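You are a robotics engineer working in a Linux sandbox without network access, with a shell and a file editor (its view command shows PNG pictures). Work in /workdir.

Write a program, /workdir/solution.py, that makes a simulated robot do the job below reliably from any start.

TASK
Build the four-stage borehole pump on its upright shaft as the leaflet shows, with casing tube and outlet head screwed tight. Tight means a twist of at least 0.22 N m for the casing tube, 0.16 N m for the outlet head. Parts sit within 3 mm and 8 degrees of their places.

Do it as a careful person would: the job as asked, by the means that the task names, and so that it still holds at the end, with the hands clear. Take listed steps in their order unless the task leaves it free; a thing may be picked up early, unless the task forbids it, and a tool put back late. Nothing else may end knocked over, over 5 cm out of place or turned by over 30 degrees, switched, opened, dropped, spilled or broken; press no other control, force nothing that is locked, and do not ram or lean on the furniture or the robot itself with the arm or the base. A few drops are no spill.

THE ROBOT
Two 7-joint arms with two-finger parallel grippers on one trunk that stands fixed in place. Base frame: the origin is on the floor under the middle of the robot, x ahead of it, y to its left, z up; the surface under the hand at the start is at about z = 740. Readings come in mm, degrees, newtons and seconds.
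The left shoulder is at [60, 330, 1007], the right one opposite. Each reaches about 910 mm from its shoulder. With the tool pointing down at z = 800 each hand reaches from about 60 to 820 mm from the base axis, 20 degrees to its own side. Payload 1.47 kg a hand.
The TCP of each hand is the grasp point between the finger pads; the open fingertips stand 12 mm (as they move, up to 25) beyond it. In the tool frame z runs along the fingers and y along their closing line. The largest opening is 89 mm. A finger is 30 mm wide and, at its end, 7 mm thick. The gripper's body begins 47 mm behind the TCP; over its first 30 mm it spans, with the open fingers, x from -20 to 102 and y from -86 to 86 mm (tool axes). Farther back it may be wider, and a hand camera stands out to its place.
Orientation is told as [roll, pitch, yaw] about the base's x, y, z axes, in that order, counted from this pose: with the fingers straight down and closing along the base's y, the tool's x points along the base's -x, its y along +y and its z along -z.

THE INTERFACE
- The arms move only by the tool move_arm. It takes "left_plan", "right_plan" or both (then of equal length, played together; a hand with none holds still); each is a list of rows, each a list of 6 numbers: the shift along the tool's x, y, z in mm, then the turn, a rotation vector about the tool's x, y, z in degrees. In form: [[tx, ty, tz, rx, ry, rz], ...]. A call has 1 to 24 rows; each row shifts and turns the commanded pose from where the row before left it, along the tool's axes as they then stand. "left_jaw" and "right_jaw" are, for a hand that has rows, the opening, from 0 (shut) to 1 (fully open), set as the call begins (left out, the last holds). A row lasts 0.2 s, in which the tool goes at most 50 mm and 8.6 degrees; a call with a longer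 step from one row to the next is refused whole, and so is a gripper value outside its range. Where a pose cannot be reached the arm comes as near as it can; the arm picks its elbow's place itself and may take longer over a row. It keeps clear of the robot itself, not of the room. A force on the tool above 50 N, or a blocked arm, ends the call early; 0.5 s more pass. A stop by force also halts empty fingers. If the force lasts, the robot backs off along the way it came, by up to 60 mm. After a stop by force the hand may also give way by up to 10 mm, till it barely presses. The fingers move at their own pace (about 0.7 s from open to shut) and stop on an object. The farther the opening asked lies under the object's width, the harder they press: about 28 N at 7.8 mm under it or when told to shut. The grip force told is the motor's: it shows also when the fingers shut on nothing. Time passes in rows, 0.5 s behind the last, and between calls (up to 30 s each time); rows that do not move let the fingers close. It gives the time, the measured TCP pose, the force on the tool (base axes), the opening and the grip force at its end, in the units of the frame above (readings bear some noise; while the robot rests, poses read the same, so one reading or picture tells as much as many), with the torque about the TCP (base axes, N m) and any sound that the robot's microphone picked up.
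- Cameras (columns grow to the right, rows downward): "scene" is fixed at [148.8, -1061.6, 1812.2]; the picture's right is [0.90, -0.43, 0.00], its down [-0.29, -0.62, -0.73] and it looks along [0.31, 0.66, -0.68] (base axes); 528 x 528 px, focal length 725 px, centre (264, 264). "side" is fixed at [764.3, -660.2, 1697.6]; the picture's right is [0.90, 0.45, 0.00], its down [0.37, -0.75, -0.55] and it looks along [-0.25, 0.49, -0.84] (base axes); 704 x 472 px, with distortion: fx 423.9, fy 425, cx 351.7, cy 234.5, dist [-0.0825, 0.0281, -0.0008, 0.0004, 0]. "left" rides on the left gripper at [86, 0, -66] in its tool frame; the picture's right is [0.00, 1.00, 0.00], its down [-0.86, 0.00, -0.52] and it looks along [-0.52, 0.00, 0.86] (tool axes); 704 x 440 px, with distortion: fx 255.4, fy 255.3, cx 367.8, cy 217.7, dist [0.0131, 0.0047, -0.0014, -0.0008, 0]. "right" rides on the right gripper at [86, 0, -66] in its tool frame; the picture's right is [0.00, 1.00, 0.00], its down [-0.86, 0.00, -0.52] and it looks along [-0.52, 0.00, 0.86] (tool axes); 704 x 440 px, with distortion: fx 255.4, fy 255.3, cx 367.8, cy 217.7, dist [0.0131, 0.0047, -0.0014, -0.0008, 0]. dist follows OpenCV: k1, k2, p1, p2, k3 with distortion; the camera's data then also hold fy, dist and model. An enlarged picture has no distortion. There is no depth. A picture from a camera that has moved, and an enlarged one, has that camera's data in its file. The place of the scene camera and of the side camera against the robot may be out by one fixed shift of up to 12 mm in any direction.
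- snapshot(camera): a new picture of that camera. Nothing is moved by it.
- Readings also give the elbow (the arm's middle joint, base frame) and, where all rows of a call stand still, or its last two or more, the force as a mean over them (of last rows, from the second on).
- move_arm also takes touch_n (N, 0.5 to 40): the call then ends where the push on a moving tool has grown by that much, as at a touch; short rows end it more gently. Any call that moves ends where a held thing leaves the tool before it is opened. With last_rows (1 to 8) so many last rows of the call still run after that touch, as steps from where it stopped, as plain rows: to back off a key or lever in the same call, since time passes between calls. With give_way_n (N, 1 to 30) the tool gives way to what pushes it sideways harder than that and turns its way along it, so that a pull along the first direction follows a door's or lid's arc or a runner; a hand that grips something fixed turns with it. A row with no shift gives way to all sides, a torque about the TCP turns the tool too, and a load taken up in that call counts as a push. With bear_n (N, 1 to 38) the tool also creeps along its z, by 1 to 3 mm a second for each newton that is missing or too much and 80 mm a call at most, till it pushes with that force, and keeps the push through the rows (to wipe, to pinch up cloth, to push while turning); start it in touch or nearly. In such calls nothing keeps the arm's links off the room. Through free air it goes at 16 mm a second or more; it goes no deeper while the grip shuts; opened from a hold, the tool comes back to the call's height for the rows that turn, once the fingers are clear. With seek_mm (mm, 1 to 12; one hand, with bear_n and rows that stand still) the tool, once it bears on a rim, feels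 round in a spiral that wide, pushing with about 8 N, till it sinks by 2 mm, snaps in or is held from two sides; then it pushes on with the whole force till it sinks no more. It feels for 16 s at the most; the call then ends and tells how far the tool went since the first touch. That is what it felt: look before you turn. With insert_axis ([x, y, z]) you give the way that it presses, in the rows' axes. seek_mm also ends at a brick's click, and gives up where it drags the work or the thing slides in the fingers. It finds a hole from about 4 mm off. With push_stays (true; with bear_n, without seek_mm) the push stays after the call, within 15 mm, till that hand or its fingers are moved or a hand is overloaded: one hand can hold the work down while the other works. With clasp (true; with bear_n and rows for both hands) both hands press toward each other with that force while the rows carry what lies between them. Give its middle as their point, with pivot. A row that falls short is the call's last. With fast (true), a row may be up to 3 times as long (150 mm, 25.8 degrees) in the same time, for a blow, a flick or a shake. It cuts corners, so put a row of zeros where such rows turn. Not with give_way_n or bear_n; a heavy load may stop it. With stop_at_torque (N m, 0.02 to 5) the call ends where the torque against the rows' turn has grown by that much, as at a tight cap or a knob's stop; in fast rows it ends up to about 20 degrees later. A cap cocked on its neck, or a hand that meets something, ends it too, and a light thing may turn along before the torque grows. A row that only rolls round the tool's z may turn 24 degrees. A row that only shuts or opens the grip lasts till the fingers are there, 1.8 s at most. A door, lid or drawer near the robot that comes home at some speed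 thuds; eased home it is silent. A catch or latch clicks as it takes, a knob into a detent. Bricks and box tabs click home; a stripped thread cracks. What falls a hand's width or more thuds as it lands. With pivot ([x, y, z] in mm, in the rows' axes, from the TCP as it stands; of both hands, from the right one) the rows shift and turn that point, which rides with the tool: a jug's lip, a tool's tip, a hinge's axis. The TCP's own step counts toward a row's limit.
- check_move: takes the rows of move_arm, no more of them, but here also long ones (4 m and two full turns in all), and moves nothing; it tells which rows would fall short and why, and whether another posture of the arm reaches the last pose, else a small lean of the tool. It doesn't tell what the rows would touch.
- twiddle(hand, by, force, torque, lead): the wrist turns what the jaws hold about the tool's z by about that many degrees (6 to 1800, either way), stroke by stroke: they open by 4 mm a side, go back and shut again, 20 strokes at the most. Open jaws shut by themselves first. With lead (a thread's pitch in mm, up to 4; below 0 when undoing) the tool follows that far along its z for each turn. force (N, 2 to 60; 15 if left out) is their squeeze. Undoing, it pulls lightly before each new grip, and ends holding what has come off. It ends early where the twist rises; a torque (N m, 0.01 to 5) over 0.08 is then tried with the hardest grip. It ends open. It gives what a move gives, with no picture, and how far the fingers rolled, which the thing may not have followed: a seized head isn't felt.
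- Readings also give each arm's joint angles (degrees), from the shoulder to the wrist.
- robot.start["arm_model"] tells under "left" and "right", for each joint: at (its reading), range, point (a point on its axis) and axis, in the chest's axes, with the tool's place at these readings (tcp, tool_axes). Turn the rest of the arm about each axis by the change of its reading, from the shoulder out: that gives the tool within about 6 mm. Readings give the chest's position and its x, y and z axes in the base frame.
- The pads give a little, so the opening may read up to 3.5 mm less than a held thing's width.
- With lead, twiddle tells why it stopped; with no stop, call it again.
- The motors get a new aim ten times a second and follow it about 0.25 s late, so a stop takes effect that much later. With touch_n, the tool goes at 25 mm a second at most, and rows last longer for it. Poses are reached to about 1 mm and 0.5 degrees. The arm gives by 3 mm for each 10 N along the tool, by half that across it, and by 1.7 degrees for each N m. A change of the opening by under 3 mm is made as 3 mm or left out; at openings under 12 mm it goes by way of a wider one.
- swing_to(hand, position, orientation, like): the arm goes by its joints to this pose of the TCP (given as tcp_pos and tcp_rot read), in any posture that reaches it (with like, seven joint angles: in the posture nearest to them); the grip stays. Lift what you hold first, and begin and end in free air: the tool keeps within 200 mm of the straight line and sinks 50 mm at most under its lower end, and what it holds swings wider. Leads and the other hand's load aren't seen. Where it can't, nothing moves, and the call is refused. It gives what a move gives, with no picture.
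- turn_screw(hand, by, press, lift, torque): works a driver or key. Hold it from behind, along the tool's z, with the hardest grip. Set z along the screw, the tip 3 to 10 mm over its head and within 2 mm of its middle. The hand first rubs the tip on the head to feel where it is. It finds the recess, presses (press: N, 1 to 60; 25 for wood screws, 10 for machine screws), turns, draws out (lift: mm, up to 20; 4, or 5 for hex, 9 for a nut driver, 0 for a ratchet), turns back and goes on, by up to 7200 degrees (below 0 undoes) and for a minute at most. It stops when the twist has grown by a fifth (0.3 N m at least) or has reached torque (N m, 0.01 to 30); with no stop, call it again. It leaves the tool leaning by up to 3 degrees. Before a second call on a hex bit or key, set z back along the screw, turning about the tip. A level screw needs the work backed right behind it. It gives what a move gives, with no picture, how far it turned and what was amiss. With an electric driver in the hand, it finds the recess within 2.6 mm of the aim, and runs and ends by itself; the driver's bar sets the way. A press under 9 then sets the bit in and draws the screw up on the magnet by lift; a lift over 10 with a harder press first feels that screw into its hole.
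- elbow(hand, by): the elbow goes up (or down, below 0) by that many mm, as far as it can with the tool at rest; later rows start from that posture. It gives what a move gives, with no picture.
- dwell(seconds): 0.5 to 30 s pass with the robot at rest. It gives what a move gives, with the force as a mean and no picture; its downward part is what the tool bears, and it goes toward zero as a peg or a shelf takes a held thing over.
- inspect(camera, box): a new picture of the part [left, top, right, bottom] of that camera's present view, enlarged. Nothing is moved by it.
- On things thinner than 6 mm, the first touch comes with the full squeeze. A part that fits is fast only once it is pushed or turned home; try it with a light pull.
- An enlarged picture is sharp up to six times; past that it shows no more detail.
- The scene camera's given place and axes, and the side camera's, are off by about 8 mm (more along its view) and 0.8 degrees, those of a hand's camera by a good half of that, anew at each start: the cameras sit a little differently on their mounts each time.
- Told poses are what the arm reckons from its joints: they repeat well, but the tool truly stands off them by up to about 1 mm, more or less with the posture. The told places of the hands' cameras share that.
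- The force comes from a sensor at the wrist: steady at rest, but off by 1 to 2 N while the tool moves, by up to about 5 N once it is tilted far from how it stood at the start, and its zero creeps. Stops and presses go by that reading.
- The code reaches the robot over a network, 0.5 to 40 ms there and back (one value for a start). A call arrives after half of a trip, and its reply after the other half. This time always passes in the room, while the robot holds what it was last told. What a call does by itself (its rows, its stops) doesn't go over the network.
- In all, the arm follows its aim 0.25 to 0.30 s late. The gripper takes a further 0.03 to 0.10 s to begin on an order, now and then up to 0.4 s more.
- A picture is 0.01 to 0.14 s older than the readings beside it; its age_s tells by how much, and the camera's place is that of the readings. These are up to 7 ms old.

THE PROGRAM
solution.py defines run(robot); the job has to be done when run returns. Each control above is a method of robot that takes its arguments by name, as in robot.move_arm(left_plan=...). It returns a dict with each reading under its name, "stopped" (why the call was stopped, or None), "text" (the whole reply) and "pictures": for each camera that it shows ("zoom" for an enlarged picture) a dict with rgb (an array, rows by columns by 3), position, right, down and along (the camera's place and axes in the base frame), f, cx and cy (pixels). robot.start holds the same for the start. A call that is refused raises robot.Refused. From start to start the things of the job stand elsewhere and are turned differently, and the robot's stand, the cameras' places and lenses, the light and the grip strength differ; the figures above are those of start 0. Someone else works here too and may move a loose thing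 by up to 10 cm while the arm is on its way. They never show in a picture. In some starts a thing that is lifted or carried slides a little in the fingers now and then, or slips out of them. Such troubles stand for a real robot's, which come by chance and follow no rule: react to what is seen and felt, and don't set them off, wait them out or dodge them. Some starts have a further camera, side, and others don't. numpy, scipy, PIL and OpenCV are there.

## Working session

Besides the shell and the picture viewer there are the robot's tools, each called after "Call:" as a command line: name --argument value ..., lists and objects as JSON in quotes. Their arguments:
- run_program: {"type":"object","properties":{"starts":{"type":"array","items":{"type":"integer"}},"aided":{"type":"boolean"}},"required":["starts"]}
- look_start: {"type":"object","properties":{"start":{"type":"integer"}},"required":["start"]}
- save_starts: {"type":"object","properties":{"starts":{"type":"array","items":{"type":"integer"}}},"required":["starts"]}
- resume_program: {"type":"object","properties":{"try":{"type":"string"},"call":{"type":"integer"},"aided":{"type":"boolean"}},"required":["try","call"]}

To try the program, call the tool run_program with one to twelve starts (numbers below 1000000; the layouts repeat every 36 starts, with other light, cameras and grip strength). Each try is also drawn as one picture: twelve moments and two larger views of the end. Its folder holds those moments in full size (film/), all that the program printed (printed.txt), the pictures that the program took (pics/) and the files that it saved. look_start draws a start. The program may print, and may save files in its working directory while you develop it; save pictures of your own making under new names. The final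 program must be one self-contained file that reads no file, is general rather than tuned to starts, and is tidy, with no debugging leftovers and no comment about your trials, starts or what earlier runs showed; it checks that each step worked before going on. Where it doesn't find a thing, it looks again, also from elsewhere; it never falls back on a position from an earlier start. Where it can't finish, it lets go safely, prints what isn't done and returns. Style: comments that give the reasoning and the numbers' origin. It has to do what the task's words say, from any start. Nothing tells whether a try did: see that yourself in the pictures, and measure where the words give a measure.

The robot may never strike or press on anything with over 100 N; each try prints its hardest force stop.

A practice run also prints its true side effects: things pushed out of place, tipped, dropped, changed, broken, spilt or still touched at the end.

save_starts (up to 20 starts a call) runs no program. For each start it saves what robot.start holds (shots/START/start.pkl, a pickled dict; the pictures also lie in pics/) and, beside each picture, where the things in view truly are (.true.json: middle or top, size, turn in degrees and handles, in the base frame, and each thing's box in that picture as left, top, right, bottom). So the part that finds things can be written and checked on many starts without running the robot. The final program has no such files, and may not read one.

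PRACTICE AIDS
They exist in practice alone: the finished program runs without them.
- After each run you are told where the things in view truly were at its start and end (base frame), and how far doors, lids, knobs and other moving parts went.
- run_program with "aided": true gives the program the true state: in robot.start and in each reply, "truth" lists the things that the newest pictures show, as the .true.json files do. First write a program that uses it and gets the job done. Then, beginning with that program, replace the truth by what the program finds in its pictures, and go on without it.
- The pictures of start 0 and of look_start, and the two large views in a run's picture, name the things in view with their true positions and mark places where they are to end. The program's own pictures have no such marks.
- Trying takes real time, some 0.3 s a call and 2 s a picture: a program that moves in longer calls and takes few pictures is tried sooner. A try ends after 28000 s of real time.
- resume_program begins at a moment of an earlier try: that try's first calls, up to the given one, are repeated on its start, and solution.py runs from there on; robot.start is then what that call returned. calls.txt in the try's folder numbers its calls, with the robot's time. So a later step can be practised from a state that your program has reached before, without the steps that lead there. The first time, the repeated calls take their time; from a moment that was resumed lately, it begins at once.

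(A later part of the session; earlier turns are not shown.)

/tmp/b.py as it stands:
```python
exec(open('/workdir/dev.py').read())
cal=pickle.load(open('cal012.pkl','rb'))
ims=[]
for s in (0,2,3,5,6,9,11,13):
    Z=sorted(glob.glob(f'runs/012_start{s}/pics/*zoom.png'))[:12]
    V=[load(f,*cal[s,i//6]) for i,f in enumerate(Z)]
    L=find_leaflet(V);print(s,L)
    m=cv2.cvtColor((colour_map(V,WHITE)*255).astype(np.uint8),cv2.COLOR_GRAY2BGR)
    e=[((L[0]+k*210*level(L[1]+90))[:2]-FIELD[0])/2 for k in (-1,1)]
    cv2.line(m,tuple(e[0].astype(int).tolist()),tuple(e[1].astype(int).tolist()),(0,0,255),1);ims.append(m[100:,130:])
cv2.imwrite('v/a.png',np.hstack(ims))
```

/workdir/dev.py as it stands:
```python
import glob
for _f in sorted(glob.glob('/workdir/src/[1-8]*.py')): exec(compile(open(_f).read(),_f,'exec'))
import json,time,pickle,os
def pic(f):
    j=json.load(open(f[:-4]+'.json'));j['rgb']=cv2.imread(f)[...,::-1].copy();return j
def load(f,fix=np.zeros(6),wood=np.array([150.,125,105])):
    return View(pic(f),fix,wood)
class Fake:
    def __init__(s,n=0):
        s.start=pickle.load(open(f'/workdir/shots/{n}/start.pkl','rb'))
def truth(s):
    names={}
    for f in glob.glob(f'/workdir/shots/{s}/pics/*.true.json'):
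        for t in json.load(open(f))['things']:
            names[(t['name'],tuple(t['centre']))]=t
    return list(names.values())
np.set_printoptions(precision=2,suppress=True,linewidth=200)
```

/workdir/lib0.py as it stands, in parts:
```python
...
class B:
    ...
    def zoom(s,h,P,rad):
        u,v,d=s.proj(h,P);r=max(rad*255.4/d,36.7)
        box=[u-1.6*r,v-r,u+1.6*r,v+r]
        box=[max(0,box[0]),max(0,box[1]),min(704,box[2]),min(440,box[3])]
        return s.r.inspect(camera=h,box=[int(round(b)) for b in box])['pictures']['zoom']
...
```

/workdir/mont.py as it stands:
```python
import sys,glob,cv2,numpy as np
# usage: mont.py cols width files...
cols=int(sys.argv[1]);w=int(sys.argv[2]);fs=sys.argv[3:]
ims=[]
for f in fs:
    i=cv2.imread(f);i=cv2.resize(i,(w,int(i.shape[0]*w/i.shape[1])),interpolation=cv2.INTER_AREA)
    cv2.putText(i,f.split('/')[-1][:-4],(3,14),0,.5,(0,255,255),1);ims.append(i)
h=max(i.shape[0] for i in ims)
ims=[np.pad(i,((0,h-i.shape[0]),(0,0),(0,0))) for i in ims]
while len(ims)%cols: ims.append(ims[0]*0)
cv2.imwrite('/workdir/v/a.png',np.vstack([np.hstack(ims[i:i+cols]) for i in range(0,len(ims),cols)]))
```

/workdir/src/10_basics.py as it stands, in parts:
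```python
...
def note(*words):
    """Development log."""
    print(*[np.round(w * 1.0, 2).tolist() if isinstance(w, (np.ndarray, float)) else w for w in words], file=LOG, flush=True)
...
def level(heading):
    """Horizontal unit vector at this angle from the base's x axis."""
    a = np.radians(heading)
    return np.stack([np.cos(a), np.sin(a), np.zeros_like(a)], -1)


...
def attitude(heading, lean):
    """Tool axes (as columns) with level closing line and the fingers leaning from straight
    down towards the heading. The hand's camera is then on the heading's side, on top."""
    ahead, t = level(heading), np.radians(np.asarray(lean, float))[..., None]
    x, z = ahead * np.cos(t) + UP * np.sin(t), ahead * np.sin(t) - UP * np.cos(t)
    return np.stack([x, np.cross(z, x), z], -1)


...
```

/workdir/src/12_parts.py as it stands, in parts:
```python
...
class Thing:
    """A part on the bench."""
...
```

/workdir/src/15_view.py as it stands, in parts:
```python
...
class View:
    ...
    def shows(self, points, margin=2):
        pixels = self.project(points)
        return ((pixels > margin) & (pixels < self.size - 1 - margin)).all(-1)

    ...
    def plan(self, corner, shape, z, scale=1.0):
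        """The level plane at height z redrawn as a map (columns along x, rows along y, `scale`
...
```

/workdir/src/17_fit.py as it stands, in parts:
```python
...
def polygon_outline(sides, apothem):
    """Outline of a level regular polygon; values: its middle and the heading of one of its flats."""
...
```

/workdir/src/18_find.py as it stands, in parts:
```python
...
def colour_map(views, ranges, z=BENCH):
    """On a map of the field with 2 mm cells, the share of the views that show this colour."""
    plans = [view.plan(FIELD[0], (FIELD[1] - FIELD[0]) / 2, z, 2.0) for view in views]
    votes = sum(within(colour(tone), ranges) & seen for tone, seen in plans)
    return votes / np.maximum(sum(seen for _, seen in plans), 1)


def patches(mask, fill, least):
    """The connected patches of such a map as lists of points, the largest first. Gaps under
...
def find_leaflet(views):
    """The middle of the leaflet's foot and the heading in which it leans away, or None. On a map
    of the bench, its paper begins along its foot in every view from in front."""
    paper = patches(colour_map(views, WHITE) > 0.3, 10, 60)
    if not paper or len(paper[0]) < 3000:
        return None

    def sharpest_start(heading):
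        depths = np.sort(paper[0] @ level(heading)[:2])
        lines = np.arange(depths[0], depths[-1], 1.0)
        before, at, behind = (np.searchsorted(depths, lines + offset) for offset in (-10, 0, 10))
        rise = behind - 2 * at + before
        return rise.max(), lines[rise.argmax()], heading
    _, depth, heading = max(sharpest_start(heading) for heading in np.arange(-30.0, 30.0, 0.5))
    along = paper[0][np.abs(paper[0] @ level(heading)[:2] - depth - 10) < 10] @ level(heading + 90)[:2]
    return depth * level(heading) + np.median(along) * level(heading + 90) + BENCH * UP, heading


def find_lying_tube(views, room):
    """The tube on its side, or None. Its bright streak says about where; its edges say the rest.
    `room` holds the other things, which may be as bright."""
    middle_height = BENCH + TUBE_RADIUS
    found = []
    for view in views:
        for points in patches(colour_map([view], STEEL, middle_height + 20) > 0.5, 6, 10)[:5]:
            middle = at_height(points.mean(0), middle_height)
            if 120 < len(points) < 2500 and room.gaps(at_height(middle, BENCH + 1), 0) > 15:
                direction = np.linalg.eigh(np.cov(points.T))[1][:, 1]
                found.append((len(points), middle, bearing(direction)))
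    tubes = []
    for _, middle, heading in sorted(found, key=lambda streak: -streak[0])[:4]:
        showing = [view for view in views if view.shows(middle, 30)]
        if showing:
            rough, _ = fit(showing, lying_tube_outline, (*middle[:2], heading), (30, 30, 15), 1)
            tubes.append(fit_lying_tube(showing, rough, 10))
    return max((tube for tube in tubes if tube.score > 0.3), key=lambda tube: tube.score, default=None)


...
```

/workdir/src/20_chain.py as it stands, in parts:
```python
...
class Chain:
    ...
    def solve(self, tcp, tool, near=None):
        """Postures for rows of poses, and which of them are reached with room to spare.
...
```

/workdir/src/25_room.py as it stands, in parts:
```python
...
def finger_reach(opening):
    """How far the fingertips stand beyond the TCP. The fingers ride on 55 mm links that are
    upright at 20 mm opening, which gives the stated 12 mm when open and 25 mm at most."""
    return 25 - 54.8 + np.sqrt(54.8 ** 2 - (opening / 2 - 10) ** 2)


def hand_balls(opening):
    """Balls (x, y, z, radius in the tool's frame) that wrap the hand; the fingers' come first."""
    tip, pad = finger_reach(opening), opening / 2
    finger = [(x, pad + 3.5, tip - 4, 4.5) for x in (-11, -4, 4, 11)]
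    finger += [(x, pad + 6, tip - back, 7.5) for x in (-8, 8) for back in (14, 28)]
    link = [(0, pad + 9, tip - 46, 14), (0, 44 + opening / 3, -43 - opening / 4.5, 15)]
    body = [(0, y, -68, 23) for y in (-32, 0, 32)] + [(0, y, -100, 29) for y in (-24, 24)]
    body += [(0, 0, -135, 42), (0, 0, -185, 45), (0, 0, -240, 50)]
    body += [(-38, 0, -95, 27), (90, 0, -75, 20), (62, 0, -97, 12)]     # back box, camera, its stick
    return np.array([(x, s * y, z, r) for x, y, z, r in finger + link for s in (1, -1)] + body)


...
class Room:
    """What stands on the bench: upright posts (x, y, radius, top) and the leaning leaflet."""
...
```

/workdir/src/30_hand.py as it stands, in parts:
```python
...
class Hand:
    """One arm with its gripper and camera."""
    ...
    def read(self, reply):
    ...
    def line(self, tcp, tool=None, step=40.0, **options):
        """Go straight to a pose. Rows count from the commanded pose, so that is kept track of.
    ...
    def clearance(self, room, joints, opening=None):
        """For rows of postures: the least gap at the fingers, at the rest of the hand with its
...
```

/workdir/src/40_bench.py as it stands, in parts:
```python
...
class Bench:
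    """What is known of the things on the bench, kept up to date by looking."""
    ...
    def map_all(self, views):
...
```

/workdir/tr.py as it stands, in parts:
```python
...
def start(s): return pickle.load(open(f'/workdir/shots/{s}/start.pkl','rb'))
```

View /workdir/v/a.png

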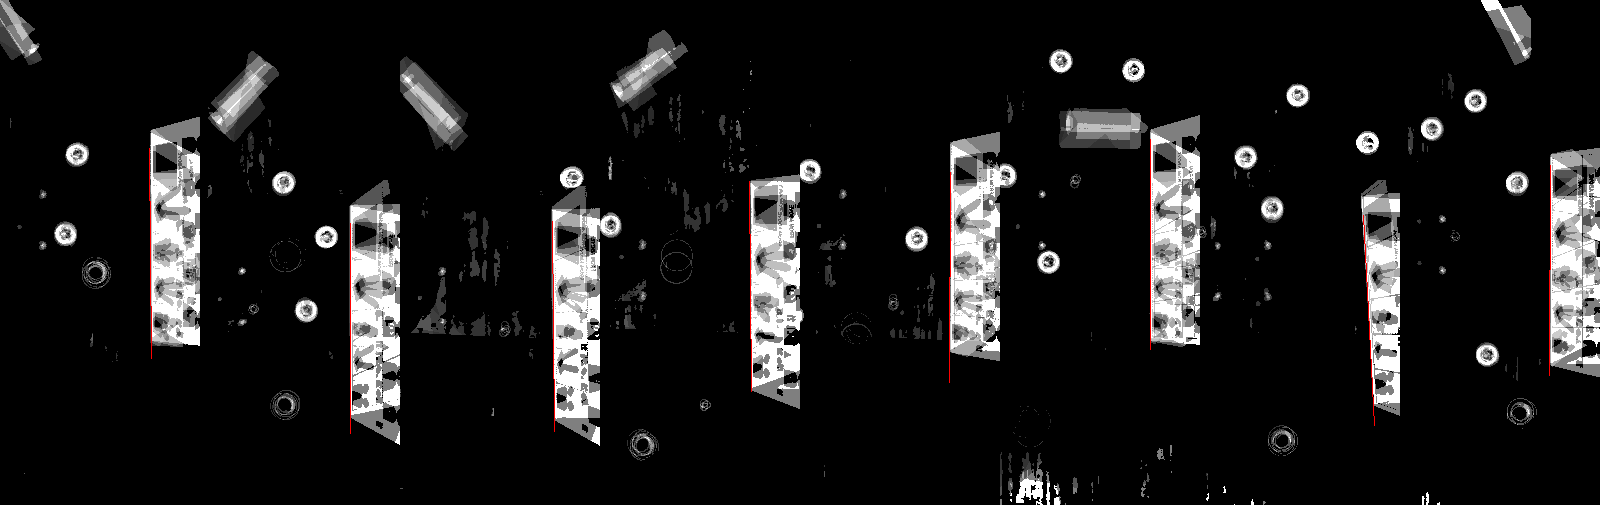

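```bash
cd /workdir; python - <<'E'
s=open('src/18_find.py').read()
a=s.index("    along = paper[0][np.abs");b=s.index("def find_lying_tube")
s=s[:a]+'''    # The margin along the foot bears no print, and so shows the whole width.
    points = FIELD[0] + 2.0 * np.argwhere(white.T)
    along = points[np.abs(points @ level(heading)[:2] - depth - 6) < 4] @ level(heading + 90)[:2]
    middle = max(np.arange(-400.0, 400.0, 2), key=lambda middle: np.sum(np.abs(along - middle) < LEAFLET_WIDTH / 2))
    return depth * level(heading) + middle * level(heading + 90) + BENCH * UP, heading


'''+s[b:]
s=s.replace("    paper = patches(colour_map(views, WHITE) > 0.3, 10, 60)\n","    white = colour_map(views, WHITE) > 0.3\n    paper = patches(white, 10, 60)\n")
open('src/18_find.py','w').write(s)
E
python /tmp/b.py
cat > src/50_parts.py <<'E'


# ------------------------------------------------------------ planning a grasp

# With the fingers leaning by 31 degrees the hand's camera looks straight down, and the shaft
# passes between gripper body and camera, so that a part can be carried all the way home.
LEAN = 31.0
LEANS = np.array([LEAN, 27, 35, 20, 42, 12, 50])


def grip_pose(kind, foot, heading, lean):
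    """Where the hand holds a part that stands at `foot`. It is held by the pads' lowest corners,
    just so far behind its middle that the pads' edges have risen by 1.8 mm there."""
    tool = attitude(heading, lean)
    behind = np.minimum(1.8 / np.tan(np.radians(np.maximum(lean, 1))), FINGER_HALF_WIDTH)
    corner = foot + kind.low * UP - np.asarray(behind)[..., None] * level(heading)
    return corner - tool @ [-FINGER_HALF_WIDTH, 0, finger_reach(kind.width)], tool


def posture_cost(joints):
    """Grows as the elbow folds up or stretches out and as the wrist twists."""
    return ((np.maximum(joints[:, 3] - 140, 0) / 10) ** 2 + (np.maximum(60 - joints[:, 3], 0) / 15) ** 2
            + (joints[:, 4] / 80) ** 2 + (joints[:, 6] / 120) ** 2)


def shortage(gaps, wanted=(7, 16, 30)):
    """Cost of the gaps at fingers, hand and arm; steep where one is much less than wanted."""
    return sum(30 * (np.maximum(want - gap, 0) / want) ** 2 for gap, want in zip(gaps, wanted))


@dataclass
class Grasp:
    cost: float
    hand: Hand
    heading: float
    lean: float
    opening: float


def plan_grasps(bench, thing, leans):
    """Ways to take the thing with one of these leans, the best first."""
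    kind, room, grasps = thing.kind, bench.room(without=thing), []
    headings, leans = (values.ravel() for values in np.meshgrid(np.arange(-180.0, 180, 7.5), leans))
    for hand in bench.hands:
        joints, reached = hand.chain.solve(*grip_pose(kind, thing.foot, headings, leans))
        for play in (16, 9):
            gaps = hand.clearance(room, joints, kind.width + play)
            costs = posture_cost(joints) + shortage(gaps) + np.abs(leans - LEAN) / 4 + (16 - play) / 3
            grasps += [Grasp(costs[i], hand, headings[i], leans[i], kind.width + play)
                       for i in np.flatnonzero(reached & (np.min(gaps, 0) > 0))]
    return sorted(grasps, key=lambda grasp: grasp.cost)


def leans_for(kind, height):
    """The leans at which the hand clears the shaft when it holds this part `height` above the bench."""
    tcp, tool = grip_pose(kind, (BENCH + height) * UP, 0 * LEANS, LEANS)
    balls = hand_balls(kind.width)[FINGER_BALLS:]
    gaps = Room([(0, 0, SHAFT_RADIUS, BENCH + SHAFT_TOP)]).gaps(tcp[:, None] + balls[:, :3] @ tool.transpose(0, 2, 1), balls[:, 3])
    note("leans", kind.name, gaps.min(1))
    return LEANS[gaps.min(1) > 2]
E
cat > /tmp/a.py <<'E'
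exec(open('/workdir/dev.py').read())
cal=pickle.load(open('cal012.pkl','rb'))
HH={STRAINER:22,SPACER:48,CUP:57,IMPELLER:60,DIFFUSER:69.5,SLEEVE:144,SPIDER:141,SEAT:156.5,POPPET:162,HEAD:176}
for k,h in HH.items(): print(k.name,leans_for(k,h))
for s in (0,2,3,5,6,9,11,13):
    Z=sorted(glob.glob(f'runs/012_start{s}/pics/*zoom.png'))[:12]
    V=[load(f,*cal[s,i//6]) for i,f in enumerate(Z)]
    f=Fake(s);B=Bench([Hand(f,'right'),Hand(f,'left')]);B.map_all(V)
    pickle.dump(([(t.kind.name,t.foot,t.heading) for t in B.things],B.axis,B.leaflet,B.bolts,B.clutter),open(f'/workdir/map{s}.pkl','wb'))
    t0=time.time();o=[]
    for t in B.things:
        if t.kind is TUBE: continue
        G=plan_grasps(B,t,leans_for(t.kind,HH[t.kind]))
        if not G: print('  NONE',t.kind.name,t.foot);continue
        g=G[0]
        if g.cost>1.5:
            j,ok=g.hand.chain.solve(*grip_pose(t.kind,t.foot,g.heading,g.lean))
            print('  ',t.kind.name,t.foot[:2],g.hand.name,g.heading,g.lean,g.opening-t.kind.width,round(g.cost,1),len(G),j[0].round(),np.ravel(g.hand.clearance(B.room(t),j,g.opening)).round())
    print(s,B.axis,B.bolts[0],len(B.clutter),time.time()-t0)
E
python /tmp/a.py; grep leans log.txt | head -10
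```

```text
0 (array([830.67, -31.25, 740.  ]), np.float64(-0.5))
2 (array([830., 120., 740.]), np.float64(0.0))
3 (array([836.65, 118.7 , 740.  ]), np.float64(-0.5))
5 (array([831.34,  68.75, 740.  ]), np.float64(-0.5))
6 (array([830.51,  -8.75, 740.  ]), np.float64(0.5))
9 (array([830., -32., 740.]), np.float64(0.0))
11 (array([865.18, 100.86, 740.  ]), np.float64(-3.0))
13 (array([830.08,  15.24, 740.  ]), np.float64(0.5))
strainer ring [31. 35.]
thrust spacer [31. 35. 42. 50.]
stage cup [31. 27. 35. 42. 50.]
stage impeller [31. 35. 42. 50.]
stage diffuser [31. 27. 35. 42. 50.]
bearing sleeve [31. 27. 35. 20. 42. 12. 50.]
bearing spider [31. 27. 35. 20. 42. 12. 50.]
valve seat [31. 27. 35. 20. 42. 12. 50.]
poppet [31. 27. 35. 20. 42. 12. 50.]
outlet head [31. 27. 35. 20. 42. 12. 50.]
0 [565.5  -59.01 740.  ] -44.9916565923324 53 3.2020742893218994
  NONE bearing sleeve [636.01 112.51 740.  ]
2 [565.    91.85 740.  ] 42.13173653932594 51 3.0461843013763428
   thrust spacer [496.    78.21] right 7.5 50.0 16.0 18.5 40 [  58.   32.   -8.  117. -105.   29.  142.] [  3.  16. 151.]
3 [565.    90.92 740.  ] -42.64507424051668 50 3.211259365081787
   thrust spacer [485.   94.3] right -22.5 35.0 16.0 3.3 138 [ 71.  39. -20. 104. -38.  38. 109.] [  6.  19. 166.]
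5 [565.5   38.14 740.  ] -42.636917840218594 52 3.179823875427246
6 [565.5  -59.64 740.  ] 44.86682278639502 48 3.094316005706787
9 [564.   -60.17 740.  ] -44.98177160350151 48 3.0914504528045654
11 [614.77  38.8  740.  ] -43.786314818796804 51 3.033595085144043
  NONE bearing sleeve [638.73 -28.7  740.  ]
13 [565.   -11.06 740.  ] -43.228522056674436 50 2.9559998512268066
leans strainer ring [4.16, 1.76, 4.23, -7.57, -2.21, -16.61, -2.49]
leans thrust spacer [2.11, 0.49, 3.99, -6.35, 7.67, -15.87, 12.13]
leans stage cup [7.64, 2.16, 13.08, -7.27, 22.0, -16.43, 25.06]
leans stage impeller [2.11, 0.49, 3.99, -5.13, 7.67, -12.24, 12.13]
leans stage diffuser [7.69, 2.44, 13.08, -5.98, 22.0, -12.69, 25.06]
leans bearing sleeve [25.96, 25.94, 25.97, 25.78, 26.0, 25.28, 26.12]
leans bearing spider [34.66, 34.54, 34.77, 34.29, 34.99, 33.82, 35.29]
leans valve seat [46.22, 46.28, 46.1, 46.21, 45.78, 45.78, 45.26]
leans poppet [51.75, 52.02, 51.38, 52.18, 50.51, 51.78, 49.2]
leans outlet head [82.63, 82.96, 82.16, 83.18, 81.01, 82.81, 79.22]
```

```bash
cd /workdir; sed -i 's/link = \[(0, pad + 9, tip - 46, 14)/link = [(0, pad + 12, tip - 46, 12)/' src/25_room.py; cat >> dev.py <<'E'
def bench_of(s):
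    f=Fake(s);B=Bench([Hand(f,'right'),Hand(f,'left')])
    T,B.axis,B.leaflet,B.bolts,B.clutter=pickle.load(open(f'/workdir/map{s}.pkl','rb'))
    K={k.name:k for k in ROUND_KINDS+(TUBE,)};B.things=[Thing(K[n],p,1,h) for n,p,h in T];return B
E
cat > /tmp/b.py <<'E'
exec(open('/workdir/dev.py').read())
for s,kind in ((2,SLEEVE),(13,SLEEVE),(3,SPACER)):
    B=bench_of(s);t=[t for t in B.things if t.kind is kind][0];print(s,t.foot-B.axis,[(q.kind.name,(q.foot-t.foot)[:2]) for q in B.things if 0<np.linalg.norm(q.foot-t.foot)<100])
    headings, leans = (v.ravel() for v in np.meshgrid(np.arange(-180.0, 180, 7.5), np.r_[LEANS,3]))
    for h in B.hands:
        j,ok=h.chain.solve(*grip_pose(kind,t.foot,headings,leans))
        g=np.array(h.clearance(B.room(t),j,kind.width+9))
        for i in np.argsort(-np.where(ok,g.min(0),-99))[:4]: print('  ',h.name,headings[i],leans[i],g[:,i],j[i].round())
E
python /tmp/b.py; python - <<'E'
import pickle
s=pickle.load(open('/workdir/shots/0/start.pkl','rb'));print(s['arm_model']['right']['range'])
E
```

```text
2 [71.01 20.66  0.  ] []
   right -7.5 12.0 [-3.05 -0.99 48.4 ] [42. 61. -5. 59. -6. 52. 51.]
   right -22.5 20.0 [-3.6  -2.19 47.44] [ 47.  61.  -9.  61. -13.  51.  73.]
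   right -15.0 12.0 [-4.49  4.99 48.72] [43. 62. -5. 56. -7. 55. 59.]
   right -30.0 20.0 [-5.17 -0.75 48.56] [ 47.  63.  -9.  55. -14.  57.  81.]
   left -7.5 12.0 [-3.05 -0.99 58.64] [ 23.  36.  -3. 105.  -3.  28.  17.]
   left -22.5 20.0 [-3.6  -2.19 66.31] [ 20.  34.   1. 113.   1.  13.  -3.]
   left -105.0 20.0 [-4.46 15.42 88.67] [   7.   43.   11.   91.   17.   48. -103.]
   left -15.0 12.0 [-4.49  4.99 59.86] [ 22.  36.  -1. 105.  -1.  27.   7.]
13 [ 73.73 -17.65   0.  ] [('thrust spacer', array([ 41.53, -19.62]))]
   right 22.5 20.0 [-1.14 -0.75 67.79] [ 30.  39.  -2. 103.  -2.  18.   8.]
   right 15.0 12.0 [-2.02  4.69 61.16] [30. 42. -2. 94. -3. 32. 15.]
   right 7.5 12.0 [-0.16 -2.06 59.72] [31. 42. -3. 93. -4. 33. 25.]
   right 150.0 20.0 [ -2.09  -0.73 102.74] [  19.   63.    7.   53.   10.   77. -131.]
   left 22.5 20.0 [-1.14 -0.75 46.39] [ 44.  49. -11.  83. -15.  39.  71.]
   left 15.0 12.0 [-2.02  4.69 47.83] [38. 50. -5. 79. -7. 43. 55.]
   left 7.5 12.0 [-0.16 -2.06 47.5 ] [37. 49. -5. 81. -6. 41. 46.]
   left -52.5 20.0 [-2.52 -0.3  54.69] [ 25.  45.   7.  93.   7.  24. -30.]
3 [-69.   -12.71   0.  ] [('stage cup', array([-66.5 ,  29.45]))]
   right 7.5 50.0 [  3.14  17.93 151.39] [  58.   32.   -8.  117. -105.   29.  142.]
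   right 15.0 50.0 [ 2.73 17.53 55.47] [ 84.  47. -25. 123.  52. -28.   2.]
   right 7.5 42.0 [ 1.96 22.89 97.7 ] [ 99.  50. -49. 125.  15.  -5.  48.]
   right 15.0 42.0 [ 1.54 22.13 88.02] [ 92.  45. -40. 127.  25. -13.  28.]
   left 7.5 50.0 [  3.14  17.93 164.05] [  43.   21.   -3.  135. -110.   37.  151.]
   left 15.0 50.0 [  2.73  17.53 158.68] [ 49.  23.  -7. 133. -98.  39. 148.]
   left 7.5 42.0 [  1.96  22.89 159.06] [  40.   20.   -4.  133. -102.   27.  140.]
   left 15.0 42.0 [  1.54  22.13 162.17] [ 46.  21.  -8. 132. -90.  30. 137.]
[[-175.0, 175.0], [-116.0, 118.0], [-175.0, 175.0], [-3.0, 181.0], [-175.0, 175.0], [-95.0, 178.0], [-175.0, 175.0]]
```

```bash
cd /workdir; cat > /tmp/b.py <<'E'
exec(open('/workdir/dev.py').read())
cal=pickle.load(open('cal012.pkl','rb'));ims=[]
for s in (3,13,2):
    B=bench_of(s)
    Z=sorted(glob.glob(f'runs/012_start{s}/pics/*zoom.png'))[:12]
    V=[load(f,*cal[s,i//6]) for i,f in enumerate(Z)]
    v=min((v for v in V if v.shows(B.axis,90)),key=lambda v:np.linalg.norm((v.place-B.axis)[:2]))
    t,_=v.plan(B.axis[:2]-100,(500,500),746,.4)
    im=np.clip(np.exp(t)*140,0,255).astype(np.uint8)[...,::-1].copy()
    for k in range(0,501,25): cv2.line(im,(k,245),(k,255),(0,0,255));cv2.line(im,(245,k),(255,k),(0,0,255))
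    ims.append(im)
cv2.imwrite('v/a.png',np.hstack(ims))
E
python /tmp/b.py
```

```text
Traceback (most recent call last):
  File "/tmp/b.py", line 7, in <module>
    v=min((v for v in V if v.shows(B.axis,90)),key=lambda v:np.linalg.norm((v.place-B.axis)[:2]))
ValueError: min() iterable argument is empty
```

View /workdir/v/a.png

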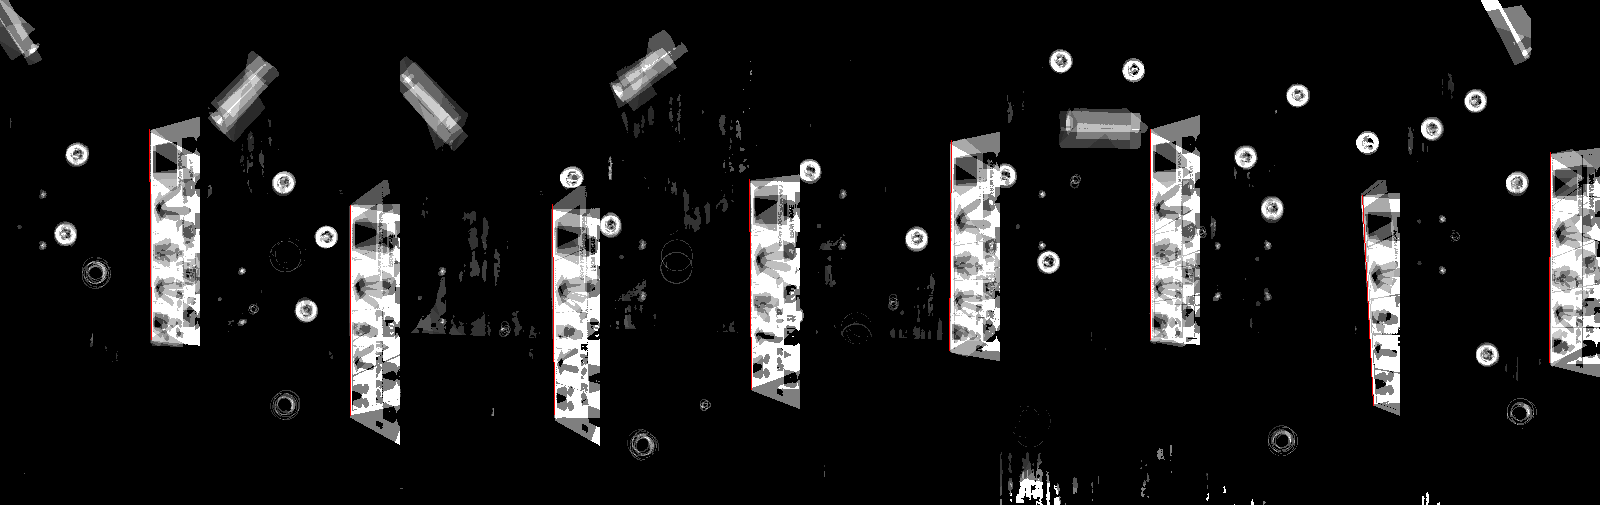

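```bash
cd /workdir; sed -i 's/v.shows(B.axis,90)/v.shows(B.axis,30)/' /tmp/b.py; python /tmp/b.py && echo ok
```

```text
ok
```

View /workdir/v/a.png

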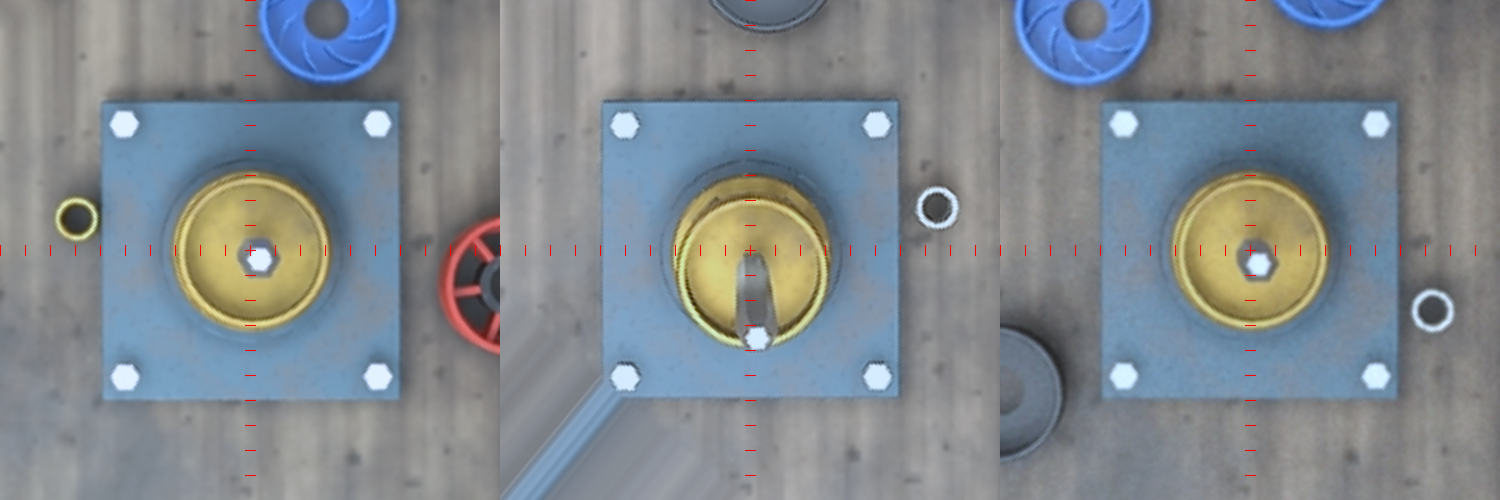

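```bash
cd /workdir; cat > /tmp/b.py <<'E'
exec(open('/workdir/meas.py').read())
cal=pickle.load(open('cal012.pkl','rb'))
Z=sorted(glob.glob('runs/006_start0/pics/*zoom.png'))
V=[load(f,*cal[0,0]) for f in Z]
print([(i,v.place.round(),round(v.lens[0,0])) for i,v in enumerate(V)])
V=[v for v in V if v.shows(np.array([565.5,-60,748]),20)]
for a in (58,58.5,59,59.5,60): print(a,fit(V,polygon_outline(4,a),(565.5,-59.5,747,0),(2,2,5,0)))
for a in (4.5,5,5.5): print(a,fit(V,polygon_outline(6,a),(565.5-50,-59.5-50,751,30),(2,2,5,0)))
E
python /tmp/b.py; python mont.py 4 470 $(ls runs/006_start0/pics/*zoom.png | tail -8) && echo ok
```

```text
[(0, array([ 478.,  -79., 1073.]), 846), (1, array([ 524.,   -0., 1072.]), 846), (2, array([ 616.,   -1., 1070.]), 838), (3, array([ 661.,  -81., 1071.]), 842), (4, array([ 614., -159., 1071.]), 842), (5, array([ 524., -159., 1072.]), 846), (6, array([ 637.,  -80., 1110.]), 686), (7, array([ 697.,   77., 1031.]), 678), (8, array([ 537.,  -21., 1111.]), 691), (9, array([305.,  17., 966.]), 742), (10, array([ 287., -185.,  900.]), 1241), (11, array([329., -50., 897.]), 1250), (12, array([228., 139., 925.]), 1463), (13, array([356.,  -4., 931.]), 1475), (14, array([350.,  65., 922.]), 1476), (15, array([617., 311., 926.]), 1463), (16, array([657., 126., 922.]), 1476)]
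58 (array([566.04, -59.87, 748.79,   0.  ]), np.float64(0.47609767134812736))
58.5 (array([565.8 , -59.87, 747.19,   0.  ]), np.float64(0.5451333040250155))
59 (array([565.62, -59.85, 745.77,   0.  ]), np.float64(0.6388302296373805))
59.5 (array([565.52, -59.8 , 744.53,   0.  ]), np.float64(0.6717993603262402))
60 (array([565.45, -59.82, 743.42,   0.  ]), np.float64(0.6692167111377906))
4.5 (array([ 515.33, -110.02,  748.47,   30.  ]), np.float64(0.5420769055228828))
5 (array([ 515.3 , -109.97,  748.28,   30.  ]), np.float64(0.5681447421933793))
5.5 (array([ 515.3 , -109.94,  748.47,   30.  ]), np.float64(0.5394570607474026))
ok
```

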